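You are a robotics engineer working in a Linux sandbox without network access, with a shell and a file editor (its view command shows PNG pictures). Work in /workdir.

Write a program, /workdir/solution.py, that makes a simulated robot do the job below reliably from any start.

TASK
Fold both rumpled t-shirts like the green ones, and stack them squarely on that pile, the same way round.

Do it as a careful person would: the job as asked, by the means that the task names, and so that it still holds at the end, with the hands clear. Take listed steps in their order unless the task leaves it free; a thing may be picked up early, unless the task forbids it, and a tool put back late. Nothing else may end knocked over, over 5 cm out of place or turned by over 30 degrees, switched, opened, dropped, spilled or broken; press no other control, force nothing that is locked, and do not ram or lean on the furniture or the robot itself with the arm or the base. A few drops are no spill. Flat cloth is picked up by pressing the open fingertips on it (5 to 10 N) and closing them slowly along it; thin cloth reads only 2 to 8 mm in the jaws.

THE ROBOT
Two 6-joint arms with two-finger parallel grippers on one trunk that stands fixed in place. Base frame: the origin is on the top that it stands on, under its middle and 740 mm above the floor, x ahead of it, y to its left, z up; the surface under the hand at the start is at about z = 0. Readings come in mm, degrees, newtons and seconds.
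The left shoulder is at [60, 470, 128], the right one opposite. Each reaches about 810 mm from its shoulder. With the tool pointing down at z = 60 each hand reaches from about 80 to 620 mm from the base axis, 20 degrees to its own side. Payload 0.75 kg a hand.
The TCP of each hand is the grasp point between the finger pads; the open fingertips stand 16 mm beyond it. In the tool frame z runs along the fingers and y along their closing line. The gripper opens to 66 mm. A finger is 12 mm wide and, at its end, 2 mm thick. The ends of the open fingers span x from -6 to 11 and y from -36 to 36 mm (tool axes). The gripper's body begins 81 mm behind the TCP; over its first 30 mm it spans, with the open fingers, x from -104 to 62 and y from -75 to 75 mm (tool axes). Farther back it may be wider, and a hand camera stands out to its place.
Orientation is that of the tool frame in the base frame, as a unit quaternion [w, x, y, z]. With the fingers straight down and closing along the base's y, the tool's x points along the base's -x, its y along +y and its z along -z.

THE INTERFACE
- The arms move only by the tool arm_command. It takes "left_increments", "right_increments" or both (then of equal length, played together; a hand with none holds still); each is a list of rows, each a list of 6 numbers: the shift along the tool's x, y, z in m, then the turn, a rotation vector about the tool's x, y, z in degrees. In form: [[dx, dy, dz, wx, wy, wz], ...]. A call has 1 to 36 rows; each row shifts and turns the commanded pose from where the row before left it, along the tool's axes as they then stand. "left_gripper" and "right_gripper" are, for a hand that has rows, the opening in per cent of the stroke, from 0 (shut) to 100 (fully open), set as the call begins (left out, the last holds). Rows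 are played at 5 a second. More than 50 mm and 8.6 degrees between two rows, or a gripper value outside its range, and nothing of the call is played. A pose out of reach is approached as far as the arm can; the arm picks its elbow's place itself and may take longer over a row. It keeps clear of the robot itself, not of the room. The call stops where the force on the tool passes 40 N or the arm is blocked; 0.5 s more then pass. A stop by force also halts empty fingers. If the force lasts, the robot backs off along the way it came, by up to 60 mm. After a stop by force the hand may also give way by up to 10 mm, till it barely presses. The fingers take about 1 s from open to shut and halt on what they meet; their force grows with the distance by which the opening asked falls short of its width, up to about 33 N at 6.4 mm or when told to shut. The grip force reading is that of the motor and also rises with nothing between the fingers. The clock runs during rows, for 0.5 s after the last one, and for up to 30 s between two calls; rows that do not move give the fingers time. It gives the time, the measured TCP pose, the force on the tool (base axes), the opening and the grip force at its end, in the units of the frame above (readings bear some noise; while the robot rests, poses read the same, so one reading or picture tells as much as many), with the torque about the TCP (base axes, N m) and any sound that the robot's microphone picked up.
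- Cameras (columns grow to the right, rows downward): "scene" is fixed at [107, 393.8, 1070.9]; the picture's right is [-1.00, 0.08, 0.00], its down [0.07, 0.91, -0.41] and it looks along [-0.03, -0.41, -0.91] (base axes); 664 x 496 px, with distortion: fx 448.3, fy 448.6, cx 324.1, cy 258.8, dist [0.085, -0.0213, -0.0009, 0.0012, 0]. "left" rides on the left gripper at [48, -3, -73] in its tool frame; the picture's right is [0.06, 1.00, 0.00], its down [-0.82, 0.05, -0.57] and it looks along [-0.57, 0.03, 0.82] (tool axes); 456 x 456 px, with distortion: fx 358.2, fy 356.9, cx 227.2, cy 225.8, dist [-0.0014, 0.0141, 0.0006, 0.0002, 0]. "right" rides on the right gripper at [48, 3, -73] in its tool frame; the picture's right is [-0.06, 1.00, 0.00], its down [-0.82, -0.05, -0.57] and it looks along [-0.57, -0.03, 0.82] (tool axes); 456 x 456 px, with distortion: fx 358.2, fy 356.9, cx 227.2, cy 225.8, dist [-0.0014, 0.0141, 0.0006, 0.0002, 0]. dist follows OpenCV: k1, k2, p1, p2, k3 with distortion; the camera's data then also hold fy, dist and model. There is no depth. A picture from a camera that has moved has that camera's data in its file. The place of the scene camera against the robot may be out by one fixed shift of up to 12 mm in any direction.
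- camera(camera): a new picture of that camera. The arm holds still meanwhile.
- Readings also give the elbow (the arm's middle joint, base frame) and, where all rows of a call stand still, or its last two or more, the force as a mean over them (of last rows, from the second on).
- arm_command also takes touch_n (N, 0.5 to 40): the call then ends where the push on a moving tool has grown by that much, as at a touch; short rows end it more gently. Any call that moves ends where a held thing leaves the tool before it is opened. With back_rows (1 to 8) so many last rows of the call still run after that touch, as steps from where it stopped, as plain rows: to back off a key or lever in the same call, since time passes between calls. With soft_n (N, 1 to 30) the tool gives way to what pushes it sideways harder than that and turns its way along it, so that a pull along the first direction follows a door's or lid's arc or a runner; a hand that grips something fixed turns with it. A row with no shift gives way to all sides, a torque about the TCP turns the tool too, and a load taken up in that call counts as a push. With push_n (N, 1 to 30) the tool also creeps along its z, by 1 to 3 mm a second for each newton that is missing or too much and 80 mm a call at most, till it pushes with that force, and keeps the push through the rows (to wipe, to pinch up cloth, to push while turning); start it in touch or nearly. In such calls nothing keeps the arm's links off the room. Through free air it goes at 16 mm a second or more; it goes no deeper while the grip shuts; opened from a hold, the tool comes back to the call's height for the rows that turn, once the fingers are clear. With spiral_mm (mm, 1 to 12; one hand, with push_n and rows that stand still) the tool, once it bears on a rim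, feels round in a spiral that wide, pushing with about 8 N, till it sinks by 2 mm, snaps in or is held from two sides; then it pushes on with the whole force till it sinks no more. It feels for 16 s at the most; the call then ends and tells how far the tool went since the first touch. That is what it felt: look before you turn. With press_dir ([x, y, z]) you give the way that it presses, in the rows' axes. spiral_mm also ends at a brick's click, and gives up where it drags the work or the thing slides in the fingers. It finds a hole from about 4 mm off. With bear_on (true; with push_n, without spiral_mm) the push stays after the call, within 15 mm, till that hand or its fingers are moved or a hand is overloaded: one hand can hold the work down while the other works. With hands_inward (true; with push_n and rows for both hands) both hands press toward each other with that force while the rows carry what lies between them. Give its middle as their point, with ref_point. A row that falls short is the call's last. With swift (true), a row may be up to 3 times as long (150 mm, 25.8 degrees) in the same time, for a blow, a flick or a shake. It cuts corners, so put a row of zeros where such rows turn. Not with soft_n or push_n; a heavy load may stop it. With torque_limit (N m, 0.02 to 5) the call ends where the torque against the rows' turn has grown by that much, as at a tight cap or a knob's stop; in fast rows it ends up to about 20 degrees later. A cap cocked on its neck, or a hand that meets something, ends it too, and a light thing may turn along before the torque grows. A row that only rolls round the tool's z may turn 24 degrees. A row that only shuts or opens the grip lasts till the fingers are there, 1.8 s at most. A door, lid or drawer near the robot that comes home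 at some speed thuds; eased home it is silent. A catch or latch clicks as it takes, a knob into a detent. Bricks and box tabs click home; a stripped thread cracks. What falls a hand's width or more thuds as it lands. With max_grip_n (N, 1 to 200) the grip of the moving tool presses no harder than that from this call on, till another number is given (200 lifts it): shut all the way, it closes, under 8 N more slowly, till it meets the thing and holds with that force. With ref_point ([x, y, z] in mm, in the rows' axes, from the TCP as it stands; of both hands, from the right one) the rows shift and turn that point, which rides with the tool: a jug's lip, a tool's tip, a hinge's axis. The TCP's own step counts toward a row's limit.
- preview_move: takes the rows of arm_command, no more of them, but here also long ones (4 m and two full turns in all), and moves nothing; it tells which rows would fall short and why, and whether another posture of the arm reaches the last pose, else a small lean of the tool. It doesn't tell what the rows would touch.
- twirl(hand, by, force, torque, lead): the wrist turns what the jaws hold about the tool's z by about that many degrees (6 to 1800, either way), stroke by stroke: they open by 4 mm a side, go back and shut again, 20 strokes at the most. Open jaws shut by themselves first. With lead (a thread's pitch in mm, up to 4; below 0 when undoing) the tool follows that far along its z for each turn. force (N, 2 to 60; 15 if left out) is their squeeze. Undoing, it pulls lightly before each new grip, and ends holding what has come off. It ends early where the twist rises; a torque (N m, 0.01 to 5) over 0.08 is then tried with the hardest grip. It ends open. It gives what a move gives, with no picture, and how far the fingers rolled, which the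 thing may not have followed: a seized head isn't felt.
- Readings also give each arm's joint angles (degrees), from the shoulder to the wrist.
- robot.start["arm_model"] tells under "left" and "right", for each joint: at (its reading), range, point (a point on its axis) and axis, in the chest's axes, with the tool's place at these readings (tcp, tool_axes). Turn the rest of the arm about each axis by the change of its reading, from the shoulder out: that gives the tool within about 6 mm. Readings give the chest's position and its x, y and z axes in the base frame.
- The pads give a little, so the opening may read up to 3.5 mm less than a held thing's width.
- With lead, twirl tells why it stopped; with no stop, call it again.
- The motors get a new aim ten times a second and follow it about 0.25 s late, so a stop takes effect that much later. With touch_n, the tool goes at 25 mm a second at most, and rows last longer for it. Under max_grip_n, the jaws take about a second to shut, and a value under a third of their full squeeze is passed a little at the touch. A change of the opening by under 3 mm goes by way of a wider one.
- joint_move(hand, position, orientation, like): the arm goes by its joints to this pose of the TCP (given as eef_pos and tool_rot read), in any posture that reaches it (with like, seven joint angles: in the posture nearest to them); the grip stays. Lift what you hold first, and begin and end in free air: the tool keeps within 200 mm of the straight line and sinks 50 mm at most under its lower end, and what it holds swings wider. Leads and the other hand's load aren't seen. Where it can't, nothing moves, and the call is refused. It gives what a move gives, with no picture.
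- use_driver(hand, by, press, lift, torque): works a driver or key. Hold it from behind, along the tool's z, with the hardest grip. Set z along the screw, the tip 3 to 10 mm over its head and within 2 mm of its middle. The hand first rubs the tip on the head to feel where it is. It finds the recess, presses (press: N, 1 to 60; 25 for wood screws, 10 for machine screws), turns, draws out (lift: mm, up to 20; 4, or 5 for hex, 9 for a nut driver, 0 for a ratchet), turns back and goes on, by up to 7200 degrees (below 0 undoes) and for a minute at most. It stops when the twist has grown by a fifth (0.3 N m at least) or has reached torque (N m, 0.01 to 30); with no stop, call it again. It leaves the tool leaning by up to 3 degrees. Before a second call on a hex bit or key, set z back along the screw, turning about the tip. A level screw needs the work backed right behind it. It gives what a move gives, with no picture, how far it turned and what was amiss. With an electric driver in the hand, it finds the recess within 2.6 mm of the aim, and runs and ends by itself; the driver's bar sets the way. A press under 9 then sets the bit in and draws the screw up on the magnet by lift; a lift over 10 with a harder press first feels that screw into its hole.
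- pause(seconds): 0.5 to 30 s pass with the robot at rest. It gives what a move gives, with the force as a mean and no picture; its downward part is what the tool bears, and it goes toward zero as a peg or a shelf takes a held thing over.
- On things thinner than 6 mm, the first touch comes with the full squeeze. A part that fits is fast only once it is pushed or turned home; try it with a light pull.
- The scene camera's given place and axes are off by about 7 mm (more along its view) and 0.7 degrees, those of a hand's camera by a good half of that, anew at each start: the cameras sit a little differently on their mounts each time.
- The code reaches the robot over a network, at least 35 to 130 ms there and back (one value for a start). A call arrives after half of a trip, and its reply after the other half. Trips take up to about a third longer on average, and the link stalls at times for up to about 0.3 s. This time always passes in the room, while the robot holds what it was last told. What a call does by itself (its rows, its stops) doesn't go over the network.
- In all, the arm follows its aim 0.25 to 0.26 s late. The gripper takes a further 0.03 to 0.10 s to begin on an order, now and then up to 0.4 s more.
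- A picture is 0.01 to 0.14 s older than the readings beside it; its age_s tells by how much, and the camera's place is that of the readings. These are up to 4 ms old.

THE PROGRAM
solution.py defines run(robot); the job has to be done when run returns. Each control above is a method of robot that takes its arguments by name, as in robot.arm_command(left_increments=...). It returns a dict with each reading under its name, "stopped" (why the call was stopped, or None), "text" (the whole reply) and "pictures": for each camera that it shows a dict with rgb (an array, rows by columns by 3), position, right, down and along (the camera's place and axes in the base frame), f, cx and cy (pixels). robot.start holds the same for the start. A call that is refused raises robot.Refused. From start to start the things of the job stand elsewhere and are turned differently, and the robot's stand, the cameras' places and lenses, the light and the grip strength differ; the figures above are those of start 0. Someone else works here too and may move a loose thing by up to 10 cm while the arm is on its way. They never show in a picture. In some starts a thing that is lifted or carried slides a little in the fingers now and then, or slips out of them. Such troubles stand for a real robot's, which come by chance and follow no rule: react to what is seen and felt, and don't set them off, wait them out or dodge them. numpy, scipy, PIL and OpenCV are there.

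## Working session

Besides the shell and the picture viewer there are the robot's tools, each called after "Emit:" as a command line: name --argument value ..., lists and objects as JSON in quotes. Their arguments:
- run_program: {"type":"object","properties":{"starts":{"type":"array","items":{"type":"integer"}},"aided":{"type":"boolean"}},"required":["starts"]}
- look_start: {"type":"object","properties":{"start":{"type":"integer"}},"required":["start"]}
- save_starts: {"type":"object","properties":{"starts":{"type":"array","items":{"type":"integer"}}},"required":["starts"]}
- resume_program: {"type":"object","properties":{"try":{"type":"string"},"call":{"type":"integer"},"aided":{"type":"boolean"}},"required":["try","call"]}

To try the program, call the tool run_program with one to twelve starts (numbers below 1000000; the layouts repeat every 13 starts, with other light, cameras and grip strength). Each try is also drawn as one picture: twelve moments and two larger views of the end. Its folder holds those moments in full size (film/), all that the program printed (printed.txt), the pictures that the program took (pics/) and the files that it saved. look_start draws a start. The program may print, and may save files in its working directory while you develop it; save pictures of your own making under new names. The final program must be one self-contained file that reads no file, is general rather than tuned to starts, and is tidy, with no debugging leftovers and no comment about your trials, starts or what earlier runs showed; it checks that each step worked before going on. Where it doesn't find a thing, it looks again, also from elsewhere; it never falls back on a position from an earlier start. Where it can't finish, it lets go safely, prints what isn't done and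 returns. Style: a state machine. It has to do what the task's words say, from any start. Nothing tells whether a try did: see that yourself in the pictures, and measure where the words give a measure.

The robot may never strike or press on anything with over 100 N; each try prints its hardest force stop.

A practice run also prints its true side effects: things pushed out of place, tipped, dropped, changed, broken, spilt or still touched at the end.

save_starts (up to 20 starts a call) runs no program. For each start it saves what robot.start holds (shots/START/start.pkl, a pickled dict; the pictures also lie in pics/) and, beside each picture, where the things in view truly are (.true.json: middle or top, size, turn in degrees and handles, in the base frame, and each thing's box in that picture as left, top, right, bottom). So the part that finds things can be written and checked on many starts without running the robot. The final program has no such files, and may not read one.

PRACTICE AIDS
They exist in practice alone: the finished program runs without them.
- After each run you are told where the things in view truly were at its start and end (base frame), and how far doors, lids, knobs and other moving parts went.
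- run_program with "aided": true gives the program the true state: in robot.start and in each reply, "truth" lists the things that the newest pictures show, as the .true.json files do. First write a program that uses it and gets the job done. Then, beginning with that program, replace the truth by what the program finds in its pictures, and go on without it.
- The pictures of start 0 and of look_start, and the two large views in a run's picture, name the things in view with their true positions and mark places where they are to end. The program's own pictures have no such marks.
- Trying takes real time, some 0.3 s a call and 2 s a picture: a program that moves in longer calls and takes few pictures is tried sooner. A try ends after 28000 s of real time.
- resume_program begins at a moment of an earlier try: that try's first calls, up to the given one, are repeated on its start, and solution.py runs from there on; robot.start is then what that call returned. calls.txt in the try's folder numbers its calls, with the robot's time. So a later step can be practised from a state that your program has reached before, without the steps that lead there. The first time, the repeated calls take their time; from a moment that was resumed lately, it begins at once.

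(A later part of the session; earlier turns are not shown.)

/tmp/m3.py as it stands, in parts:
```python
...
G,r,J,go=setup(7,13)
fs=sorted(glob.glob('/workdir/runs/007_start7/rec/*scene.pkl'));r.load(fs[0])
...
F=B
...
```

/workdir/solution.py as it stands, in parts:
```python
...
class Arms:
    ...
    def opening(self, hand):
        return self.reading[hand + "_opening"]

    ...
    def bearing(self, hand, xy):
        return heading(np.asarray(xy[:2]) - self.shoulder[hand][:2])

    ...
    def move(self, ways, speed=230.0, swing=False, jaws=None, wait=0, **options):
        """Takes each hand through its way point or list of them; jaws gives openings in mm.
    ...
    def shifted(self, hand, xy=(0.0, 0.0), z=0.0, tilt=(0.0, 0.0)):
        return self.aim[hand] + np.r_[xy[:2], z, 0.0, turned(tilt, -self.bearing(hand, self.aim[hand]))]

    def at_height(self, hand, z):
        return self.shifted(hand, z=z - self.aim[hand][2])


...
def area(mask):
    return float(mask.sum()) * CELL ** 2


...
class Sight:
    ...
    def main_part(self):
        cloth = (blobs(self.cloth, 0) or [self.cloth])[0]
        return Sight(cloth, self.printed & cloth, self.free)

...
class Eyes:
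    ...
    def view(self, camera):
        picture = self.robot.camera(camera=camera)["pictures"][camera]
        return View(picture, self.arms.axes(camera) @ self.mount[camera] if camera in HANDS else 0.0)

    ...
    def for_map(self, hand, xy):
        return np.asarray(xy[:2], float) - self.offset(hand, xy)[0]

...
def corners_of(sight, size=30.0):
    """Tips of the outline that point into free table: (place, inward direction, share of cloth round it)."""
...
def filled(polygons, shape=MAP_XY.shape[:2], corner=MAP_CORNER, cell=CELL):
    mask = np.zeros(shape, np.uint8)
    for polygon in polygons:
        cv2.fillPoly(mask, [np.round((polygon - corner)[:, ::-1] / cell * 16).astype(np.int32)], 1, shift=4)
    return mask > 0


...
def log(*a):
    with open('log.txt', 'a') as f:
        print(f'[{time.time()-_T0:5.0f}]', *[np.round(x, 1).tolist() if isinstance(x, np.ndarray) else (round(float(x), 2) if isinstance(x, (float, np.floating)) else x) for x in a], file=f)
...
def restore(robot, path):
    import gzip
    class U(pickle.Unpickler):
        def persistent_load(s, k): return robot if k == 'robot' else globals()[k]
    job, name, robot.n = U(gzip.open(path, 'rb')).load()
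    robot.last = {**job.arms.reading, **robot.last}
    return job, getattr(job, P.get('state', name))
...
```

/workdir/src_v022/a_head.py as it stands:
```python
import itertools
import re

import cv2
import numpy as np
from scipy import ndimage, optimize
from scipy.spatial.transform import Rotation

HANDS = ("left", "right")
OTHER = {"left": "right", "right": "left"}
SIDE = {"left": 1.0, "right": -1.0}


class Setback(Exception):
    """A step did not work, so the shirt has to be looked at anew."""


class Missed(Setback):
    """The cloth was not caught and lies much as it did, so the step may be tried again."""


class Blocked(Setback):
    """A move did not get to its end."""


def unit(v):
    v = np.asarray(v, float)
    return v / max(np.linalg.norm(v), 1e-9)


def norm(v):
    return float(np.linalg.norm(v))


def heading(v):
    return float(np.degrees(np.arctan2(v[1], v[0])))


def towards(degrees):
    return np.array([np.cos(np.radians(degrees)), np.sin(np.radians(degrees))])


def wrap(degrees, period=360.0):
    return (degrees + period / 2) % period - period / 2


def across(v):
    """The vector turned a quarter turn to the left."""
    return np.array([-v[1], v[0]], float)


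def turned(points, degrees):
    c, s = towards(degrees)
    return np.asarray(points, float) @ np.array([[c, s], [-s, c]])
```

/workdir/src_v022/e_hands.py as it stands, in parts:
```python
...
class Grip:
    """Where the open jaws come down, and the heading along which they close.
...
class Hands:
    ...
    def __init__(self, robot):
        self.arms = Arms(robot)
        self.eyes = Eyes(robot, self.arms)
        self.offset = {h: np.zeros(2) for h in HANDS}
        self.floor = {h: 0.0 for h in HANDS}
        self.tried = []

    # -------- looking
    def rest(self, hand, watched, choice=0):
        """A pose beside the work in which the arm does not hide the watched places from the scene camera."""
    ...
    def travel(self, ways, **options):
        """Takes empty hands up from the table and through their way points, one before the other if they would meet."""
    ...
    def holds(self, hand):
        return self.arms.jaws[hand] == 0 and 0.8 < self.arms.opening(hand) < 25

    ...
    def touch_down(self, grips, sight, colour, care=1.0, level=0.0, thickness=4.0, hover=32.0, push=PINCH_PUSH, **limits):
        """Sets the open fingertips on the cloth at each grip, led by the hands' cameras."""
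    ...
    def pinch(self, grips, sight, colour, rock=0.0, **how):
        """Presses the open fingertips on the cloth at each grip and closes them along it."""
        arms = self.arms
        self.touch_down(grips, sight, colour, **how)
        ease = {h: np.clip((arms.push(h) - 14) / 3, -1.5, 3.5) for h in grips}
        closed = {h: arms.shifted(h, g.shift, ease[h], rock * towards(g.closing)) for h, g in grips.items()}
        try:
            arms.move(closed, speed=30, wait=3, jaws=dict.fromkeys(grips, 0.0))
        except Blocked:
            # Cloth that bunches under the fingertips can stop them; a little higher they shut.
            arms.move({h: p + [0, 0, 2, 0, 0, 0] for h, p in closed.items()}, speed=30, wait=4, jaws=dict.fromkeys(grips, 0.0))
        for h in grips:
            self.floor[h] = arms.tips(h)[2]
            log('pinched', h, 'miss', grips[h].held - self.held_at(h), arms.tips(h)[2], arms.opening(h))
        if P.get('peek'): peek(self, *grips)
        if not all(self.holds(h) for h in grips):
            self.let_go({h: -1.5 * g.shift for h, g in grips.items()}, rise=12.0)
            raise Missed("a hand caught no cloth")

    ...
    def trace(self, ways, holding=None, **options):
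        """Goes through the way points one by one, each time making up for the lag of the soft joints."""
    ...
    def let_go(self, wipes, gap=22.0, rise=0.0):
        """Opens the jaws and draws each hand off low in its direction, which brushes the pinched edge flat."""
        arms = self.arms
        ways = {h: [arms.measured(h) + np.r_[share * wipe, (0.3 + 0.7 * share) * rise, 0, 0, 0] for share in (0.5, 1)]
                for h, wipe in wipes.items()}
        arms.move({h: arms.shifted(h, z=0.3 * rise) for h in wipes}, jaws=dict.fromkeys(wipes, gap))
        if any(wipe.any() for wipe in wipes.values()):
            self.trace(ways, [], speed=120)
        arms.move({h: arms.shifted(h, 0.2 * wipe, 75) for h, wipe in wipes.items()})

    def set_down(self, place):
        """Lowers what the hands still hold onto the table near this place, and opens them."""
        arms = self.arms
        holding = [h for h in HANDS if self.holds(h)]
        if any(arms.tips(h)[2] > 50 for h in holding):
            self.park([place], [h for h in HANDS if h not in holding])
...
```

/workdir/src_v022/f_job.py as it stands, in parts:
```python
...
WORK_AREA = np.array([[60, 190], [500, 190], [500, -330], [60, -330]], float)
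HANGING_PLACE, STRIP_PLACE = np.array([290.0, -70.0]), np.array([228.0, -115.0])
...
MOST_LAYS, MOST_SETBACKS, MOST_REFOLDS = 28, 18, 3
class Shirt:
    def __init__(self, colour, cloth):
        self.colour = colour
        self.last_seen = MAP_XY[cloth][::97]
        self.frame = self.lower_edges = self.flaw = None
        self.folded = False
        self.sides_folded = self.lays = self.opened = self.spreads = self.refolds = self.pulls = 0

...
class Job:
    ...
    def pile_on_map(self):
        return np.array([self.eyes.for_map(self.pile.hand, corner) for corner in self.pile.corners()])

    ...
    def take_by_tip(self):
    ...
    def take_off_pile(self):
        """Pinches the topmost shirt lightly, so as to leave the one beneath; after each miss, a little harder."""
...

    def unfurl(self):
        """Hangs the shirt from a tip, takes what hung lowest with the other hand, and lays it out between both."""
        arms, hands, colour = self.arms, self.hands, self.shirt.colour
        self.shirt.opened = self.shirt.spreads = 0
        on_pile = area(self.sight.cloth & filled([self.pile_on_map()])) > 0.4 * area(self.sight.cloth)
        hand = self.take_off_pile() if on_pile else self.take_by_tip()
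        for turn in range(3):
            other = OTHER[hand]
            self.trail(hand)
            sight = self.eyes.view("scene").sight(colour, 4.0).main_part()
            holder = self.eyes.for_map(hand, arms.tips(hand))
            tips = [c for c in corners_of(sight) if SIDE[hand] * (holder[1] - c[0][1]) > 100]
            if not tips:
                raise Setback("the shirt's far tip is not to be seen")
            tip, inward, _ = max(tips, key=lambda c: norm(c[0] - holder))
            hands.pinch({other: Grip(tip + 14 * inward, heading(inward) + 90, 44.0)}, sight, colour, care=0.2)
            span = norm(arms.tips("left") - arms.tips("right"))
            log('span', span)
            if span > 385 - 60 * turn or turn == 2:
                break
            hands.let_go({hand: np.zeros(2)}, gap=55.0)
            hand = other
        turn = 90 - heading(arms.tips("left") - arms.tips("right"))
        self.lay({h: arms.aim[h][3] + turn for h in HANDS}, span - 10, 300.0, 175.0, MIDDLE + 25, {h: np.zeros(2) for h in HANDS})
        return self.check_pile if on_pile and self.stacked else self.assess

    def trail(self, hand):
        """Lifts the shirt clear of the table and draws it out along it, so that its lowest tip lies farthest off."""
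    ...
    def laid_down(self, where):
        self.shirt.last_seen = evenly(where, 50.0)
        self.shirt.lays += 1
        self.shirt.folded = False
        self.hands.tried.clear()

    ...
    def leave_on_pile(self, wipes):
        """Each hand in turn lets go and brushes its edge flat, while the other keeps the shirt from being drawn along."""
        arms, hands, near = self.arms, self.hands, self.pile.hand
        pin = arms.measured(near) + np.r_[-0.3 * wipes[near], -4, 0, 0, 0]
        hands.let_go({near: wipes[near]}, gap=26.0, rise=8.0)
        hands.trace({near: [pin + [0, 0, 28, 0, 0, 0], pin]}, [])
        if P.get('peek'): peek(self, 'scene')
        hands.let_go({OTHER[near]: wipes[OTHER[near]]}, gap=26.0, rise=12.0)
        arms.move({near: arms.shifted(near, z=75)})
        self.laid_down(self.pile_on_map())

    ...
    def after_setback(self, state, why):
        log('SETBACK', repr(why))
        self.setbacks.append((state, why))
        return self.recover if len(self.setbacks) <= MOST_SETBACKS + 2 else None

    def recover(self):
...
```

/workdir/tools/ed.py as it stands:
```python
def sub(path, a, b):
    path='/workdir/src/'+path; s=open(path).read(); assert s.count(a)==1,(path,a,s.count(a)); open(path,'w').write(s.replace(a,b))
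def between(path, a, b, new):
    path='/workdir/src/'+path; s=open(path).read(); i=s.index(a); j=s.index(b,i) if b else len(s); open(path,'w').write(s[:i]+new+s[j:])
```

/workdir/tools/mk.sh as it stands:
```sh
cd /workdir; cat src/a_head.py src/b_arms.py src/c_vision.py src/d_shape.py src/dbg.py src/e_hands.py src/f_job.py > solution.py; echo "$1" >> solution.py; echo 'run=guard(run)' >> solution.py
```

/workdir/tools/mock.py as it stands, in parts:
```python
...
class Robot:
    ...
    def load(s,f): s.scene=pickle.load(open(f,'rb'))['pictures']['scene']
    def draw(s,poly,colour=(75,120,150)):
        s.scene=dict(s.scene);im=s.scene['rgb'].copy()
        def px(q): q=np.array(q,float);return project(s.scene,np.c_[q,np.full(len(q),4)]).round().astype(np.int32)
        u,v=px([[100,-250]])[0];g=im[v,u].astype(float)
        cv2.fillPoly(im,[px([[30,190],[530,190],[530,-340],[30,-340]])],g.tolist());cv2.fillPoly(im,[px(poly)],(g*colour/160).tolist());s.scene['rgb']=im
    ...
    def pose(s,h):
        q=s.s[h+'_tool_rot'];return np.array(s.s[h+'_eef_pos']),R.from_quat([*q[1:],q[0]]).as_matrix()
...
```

View /workdir/pics/m1.png

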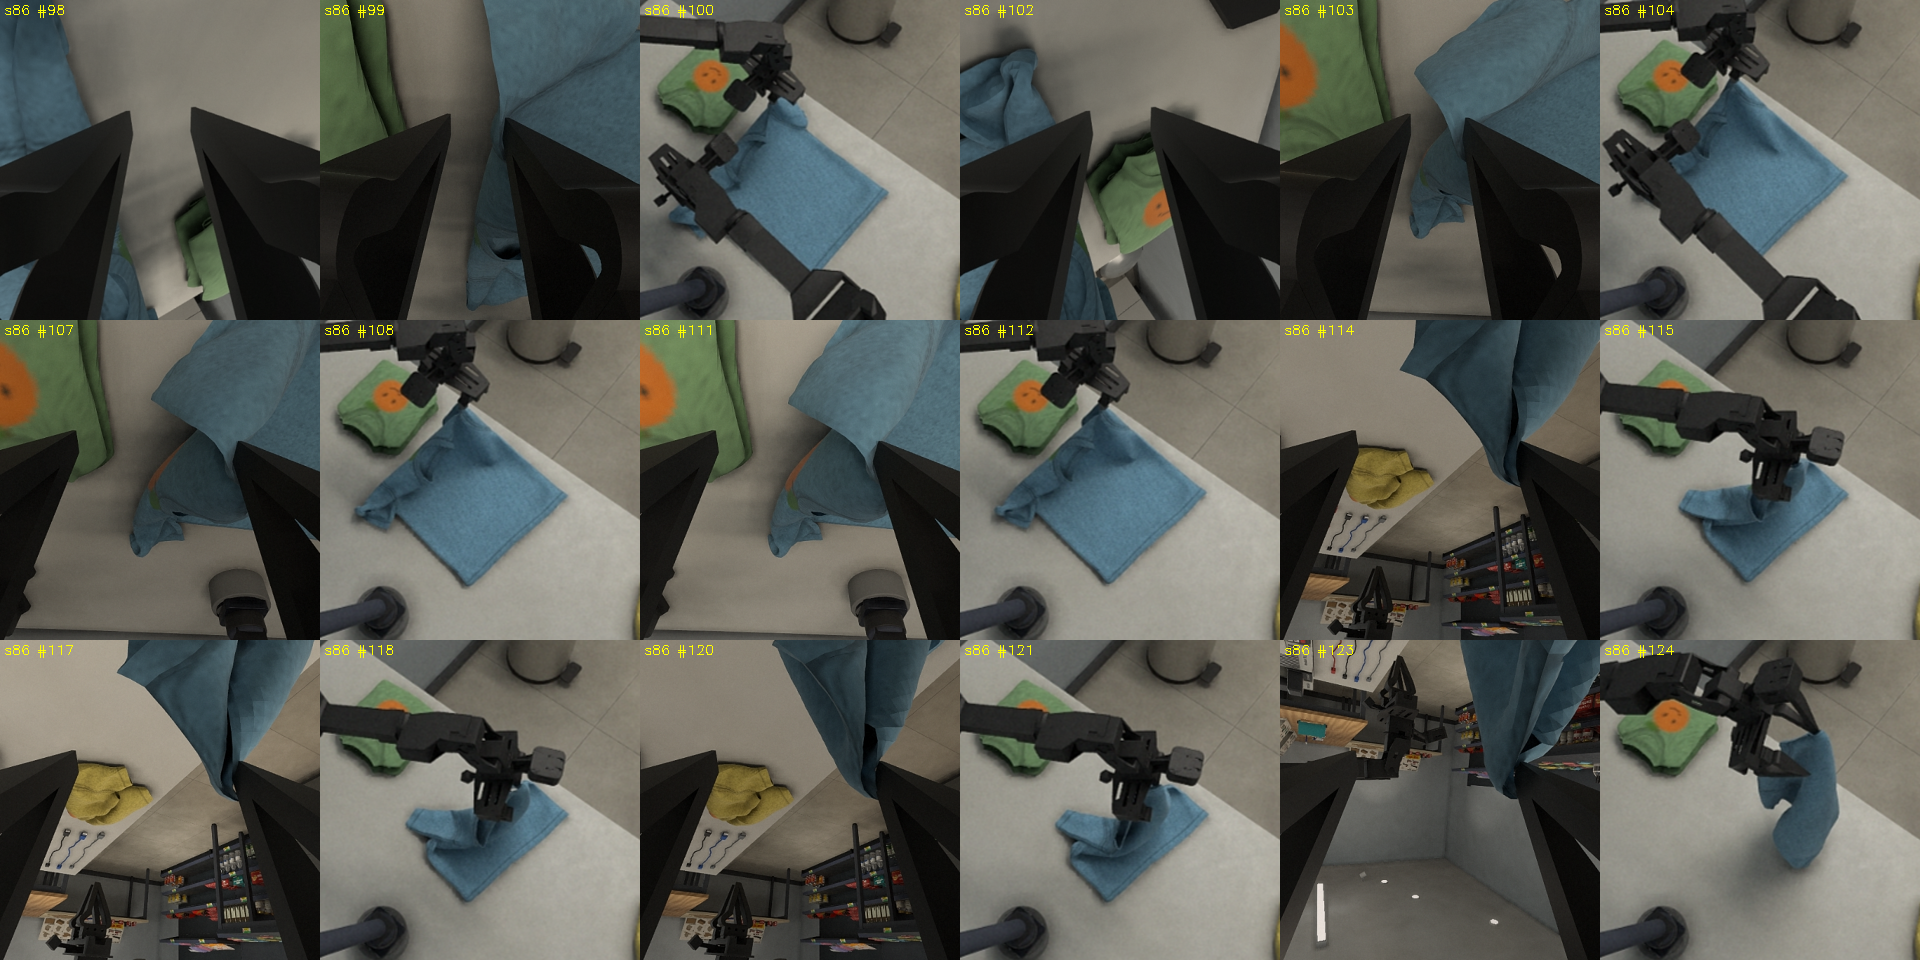

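```bash
cd /workdir; cat > /tmp/e.py <<'E'
exec(open('/workdir/tools/ed.py').read())
sub('a_head.py','''def unit(v):''','''class Snagged(Setback):
    """Cloth has stayed on a fingertip of the hand that let it go, and that hand holds it again."""

    def __init__(self, hand):
        super().__init__(hand)
        self.hand = hand

    def __str__(self):
        return f"a shirt is snagged on the {self.hand} hand"


def unit(v):''')
sub('e_hands.py','''        arms.move({h: arms.shifted(h, 0.2 * wipe, 75) for h, wipe in wipes.items()})
''','''        arms.move({h: arms.shifted(h, 0.2 * wipe, 75) for h, wipe in wipes.items()})
        arms.move({h: arms.aim[h] for h in wipes}, jaws=dict.fromkeys(wipes, 0.0))
        log('empty?', [arms.opening(h) for h in wipes])
        for hand in wipes:
            if self.holds(hand):
                raise Snagged(hand)
''')
sub('e_hands.py','''        """Opens the jaws and draws each hand off low in its direction, which brushes the pinched edge flat."""
''','''        """Opens the jaws and draws each hand off low in its direction, which brushes the pinched edge flat.

        Above the cloth the jaws shut again, to feel that none has stayed on the fingertips.
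        """
''')
between('f_job.py','    def unfurl(self):','            span = norm(arms.tips("left")','''    def take_far_tip(self, hand):
        """Trails the shirt that this hand holds, and takes what hung lowest with the other."""
        self.trail(hand)
        sight = self.eyes.view("scene").sight(self.shirt.colour, 4.0).main_part()
        holder = self.eyes.for_map(hand, self.arms.tips(hand))
        tips = [c for c in corners_of(sight) if SIDE[hand] * (holder[1] - c[0][1]) > 100]
        if not tips:
            raise Setback("the shirt's far tip is not to be seen")
        tip, inward, _ = max(tips, key=lambda c: norm(c[0] - holder))
        self.hands.pinch({OTHER[hand]: Grip(tip + 14 * inward, heading(inward) + 90, 44.0)}, sight, self.shirt.colour, care=0.2)

    def unfurl(self):
        """Passes the shirt from hand to hand till they hold two tips far apart, and lays it out between them."""
        arms, hands = self.arms, self.hands
        self.shirt.opened = self.shirt.spreads = 0
        on_pile = area(self.sight.cloth & filled([self.pile_on_map()])) > 0.4 * area(self.sight.cloth)
        hand = self.take_off_pile() if on_pile else self.take_by_tip()
        for turn in range(3):
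            self.take_far_tip(hand)
''')
sub('f_job.py','''            hand = other
''','''            hand = OTHER[hand]
''')
sub('f_job.py','''        hands.trace({near: [pin + [0, 0, 28, 0, 0, 0], pin]}, [])''','''        hands.trace({near: [pin + [0, 0, 28, 0, 0, 0], pin]}, [], jaws={near: 26.0})''')
sub('f_job.py','''        return self.recover if len(self.setbacks) <= MOST_SETBACKS + 2 else None
''','''        if isinstance(why, Snagged) and len(self.setbacks) < MOST_SETBACKS:
            return self.pull_free
        return self.recover if len(self.setbacks) <= MOST_SETBACKS + 2 else None

    def pull_free(self):
        """One hand holds the shirt down while the other, on which it is snagged, opens and rises slowly."""
        arms, hands, hand = self.arms, self.hands, self.setbacks[-1][1].hand
        other = OTHER[hand]
        if not hands.holds(other):
            place = HANGING_PLACE + (0, SIDE[hand] * 120)
            hands.travel({hand: [pose(place, 260.0, arms.bearing(hand, place))], other: [hands.rest(other, WORK_AREA)]})
            self.take_far_tip(hand, hands.colour)
        arms.move({hand: arms.at_height(hand, 420.0)}, speed=80, jaws={hand: 55.0})
        hands.set_down(HANGING_PLACE)
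        self.laid_down(WORK_AREA)
        return self.make_room
''')
sub('f_job.py','def take_far_tip(self, hand):','def take_far_tip(self, hand, colour):')
sub('f_job.py','''        sight = self.eyes.view("scene").sight(self.shirt.colour, 4.0).main_part()
        holder''','''        sight = self.eyes.view("scene").sight(colour, 4.0).main_part()
        holder''')
sub('f_job.py','+ 90, 44.0)}, sight, self.shirt.colour, care=0.2)','+ 90, 44.0)}, sight, colour, care=0.2)')
sub('f_job.py','            self.take_far_tip(hand)\n','            self.take_far_tip(hand, self.shirt.colour)\n')
sub('e_hands.py','''        self.tried = []
''','''        self.tried, self.colour = [], None
''')
sub('e_hands.py','''        self.touch_down(grips, sight, colour, **how)
''','''        self.colour = colour
        self.touch_down(grips, sight, colour, **how)
''')
E
python /tmp/e.py; cat > src/x2.py <<'E'
def RESUME(robot):
    job, state = restore(robot, '/workdir/runs/022_start86/rec/state_097.gz')
    job.hands.colour = job.shirt.colour
    job.arms.move({h: job.arms.aim[h] for h in HANDS}, jaws=dict.fromkeys(HANDS, 0.0))
    log([job.hands.holds(h) for h in HANDS])
    return job, job.after_setback(job.spread, Snagged('left'))
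LIMIT=2;MAXCLOCK=230;P=dict(peeks=dict(pull_free=1),stop=['make_room'])
E
sh tools/mk.sh "$(cat src/x2.py)"; python -c "
import ast;ast.parse(open('/workdir/solution.py').read())"; cat >> tools/m3.py <<'E'
r.load(fs[0]);r.draw(F.place(S),(150,140,40));J.hands.colour=J.waiting[0].colour
for h in ('left','right'):
    J.setbacks.append((J.stack,G['Snagged'](h)));J.arms.move({h:J.arms.aim[h]},jaws={h:0});go('pull_free')
E
sed -n 1,60p tools/mock.py
```

```text
import sys,os,pickle,runpy,json,glob,time,numpy as np,cv2
sys.path.insert(0,'/workdir/tools')
from geo import project
from scipy.spatial.transform import Rotation as R
class Robot:
    class Refused(Exception): pass
    def __init__(s,st):
        s.start=pickle.load(open(f'/workdir/shots/{st}/start.pkl','rb'))
        s.start['truth']=json.load(open(f'/workdir/shots/{st}/pics/000_scene.true.json'))['things']
        s.s=dict(s.start);s.rel={};s.scene=s.start['pictures']['scene']
        for h in('left','right'):
            p,M=s.pose(h);c=s.start['pictures'][h]
            s.rel[h]={k:M.T@(c[k]-(p if k=='position' else 0)) for k in('position','right','down','along')}
    def load(s,f): s.scene=pickle.load(open(f,'rb'))['pictures']['scene']
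    def draw(s,poly,colour=(75,120,150)):
        s.scene=dict(s.scene);im=s.scene['rgb'].copy()
        def px(q): q=np.array(q,float);return project(s.scene,np.c_[q,np.full(len(q),4)]).round().astype(np.int32)
        u,v=px([[100,-250]])[0];g=im[v,u].astype(float)
        cv2.fillPoly(im,[px([[30,190],[530,190],[530,-340],[30,-340]])],g.tolist());cv2.fillPoly(im,[px(poly)],(g*colour/160).tolist());s.scene['rgb']=im
    def ground(s,p): return 41 if 240<p[0]<460 and 195<p[1]<390 else 3
    def pose(s,h):
        q=s.s[h+'_tool_rot'];return np.array(s.s[h+'_eef_pos']),R.from_quat([*q[1:],q[0]]).as_matrix()
    def arm_command(s,**k):
        json.dumps(k);s.s=dict(s.s);m=3 if k.get('swift') else 1
        ls={len(k[a]) for a in k if 'incr' in a};assert len(ls)==1 and 1<=max(ls)<=36
        s.s['stopped']=None
        for h in('left','right'):
            if h+'_increments' not in k: continue
            p,M=s.pose(h)
            for i,r in enumerate(k[h+'_increments']):
                assert np.linalg.norm(r[:3])<=.05*m and np.linalg.norm(r[3:])<=8.6*m
                p=p+M@r[:3]*1000;M=M@R.from_rotvec(r[3:],degrees=True).as_matrix()
                if 'touch_n' in k and i>=2: s.s['stopped']='the force on the tool changed by as much as was asked';break
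            if 'push_n' in k:
                t=p+M@[2,0,16];p=p+M[:,2]*(s.ground(t)-t[2])/M[2,2]
            q=R.from_matrix(M).as_quat();s.s[h+'_eef_pos']=p.round(1).tolist();s.s[h+'_tool_rot']=[q[3],*q[:3]]
            if h+'_gripper' in k: s.s[h+'_opening']=max(3,k[h+'_gripper']*.66)
        s.s['clock']+=max(ls)*.2+.6
        return {**s.s,'pictures':{},'text':''}
    def pause(s,seconds):
        s.s['clock']+=seconds;return s.s
    def camera(s,camera):
        c=dict(s.scene)
        if camera!='scene':
            c=dict(s.start['pictures'][camera]);p,M=s.pose(camera)
            for k,v in s.rel[camera].items(): c[k]=M@v+(p if k=='position' else 0)
            v,u=np.mgrid[:c['rgb'].shape[0],:c['rgb'].shape[1]]
            d=((u-c['cx'])/c['f'])[...,None]*c['right']+((v-c['cy'])/c['f'])[...,None]*c['down']+c['along']
            P=c['position']+d*((s.ground(p)-c['position'][2])/np.minimum(d[...,2],-.01))[...,None]
            uv=project(s.scene,P).astype(np.float32);c['rgb']=cv2.remap(s.scene['rgb'],uv[...,0],uv[...,1],cv2.INTER_LINEAR)
        return {'pictures':{camera:c},'truth':s.start['truth'],'text':'','stopped':None}
def setup(st,as_start=None):
    d=f'/tmp/mock_start{as_start or st}';os.system(f'rm -rf {d}');os.makedirs(d);os.chdir(d)
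    G={};exec(compile(open('/workdir/solution.py').read(),'/workdir/solution.py','exec'),G);r=Robot(st);J=G['Job'](G['Spy'](r))
    A=J.arms;plan=A.plan
    def checked(ways,speed,swing):
        rows=plan(ways,speed,swing);n=len(next(iter(rows.values())))
        c=min(A.clearance({h:rows[h][i] if h in rows else A.sent[h] for h in G['HANDS']}) for i in range(n))
        st=max(A.strain(h,p,[p[4]])[0] for h in rows for p in rows[h]);tw=max(abs(p[3]-A.bearing(h,p)) for h in rows for p in rows[h])
        ro=max(A.forearm_roll(h,p)*(abs(p[5])>2) for h in rows for p in rows[h])
```

```bash
cd /workdir; ls; wc -l src/*.py; cat tools/mk.sh; cat src/x2.py
```

```text
pics
runs
shots
solution.py
src
src_v008
src_v012
src_v014
src_v016
src_v019
src_v020
src_v021
src_v022
start0
tools
    66 src/a_head.py
   275 src/b_arms.py
   268 src/c_vision.py
   250 src/d_shape.py
    65 src/dbg.py
    27 src/e1.py
    19 src/e2.py
    18 src/e3.py
    68 src/e4.py
   258 src/e_hands.py
   642 src/f_job.py
    66 src/lib0.py
    16 src/r13.py
    20 src/x1.py
     7 src/x2.py
  2065 total
cd /workdir; cat src/a_head.py src/b_arms.py src/c_vision.py src/d_shape.py src/dbg.py src/e_hands.py src/f_job.py > solution.py; echo "$1" >> solution.py; echo 'run=guard(run)' >> solution.py
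def RESUME(robot):
    job, state = restore(robot, '/workdir/runs/022_start86/rec/state_097.gz')
    job.hands.colour = job.shirt.colour
    job.arms.move({h: job.arms.aim[h] for h in HANDS}, jaws=dict.fromkeys(HANDS, 0.0))
    log([job.hands.holds(h) for h in HANDS])
    return job, job.after_setback(job.spread, Snagged('left'))
LIMIT=2;MAXCLOCK=230;P=dict(peeks=dict(pull_free=1),stop=['make_room'])
```

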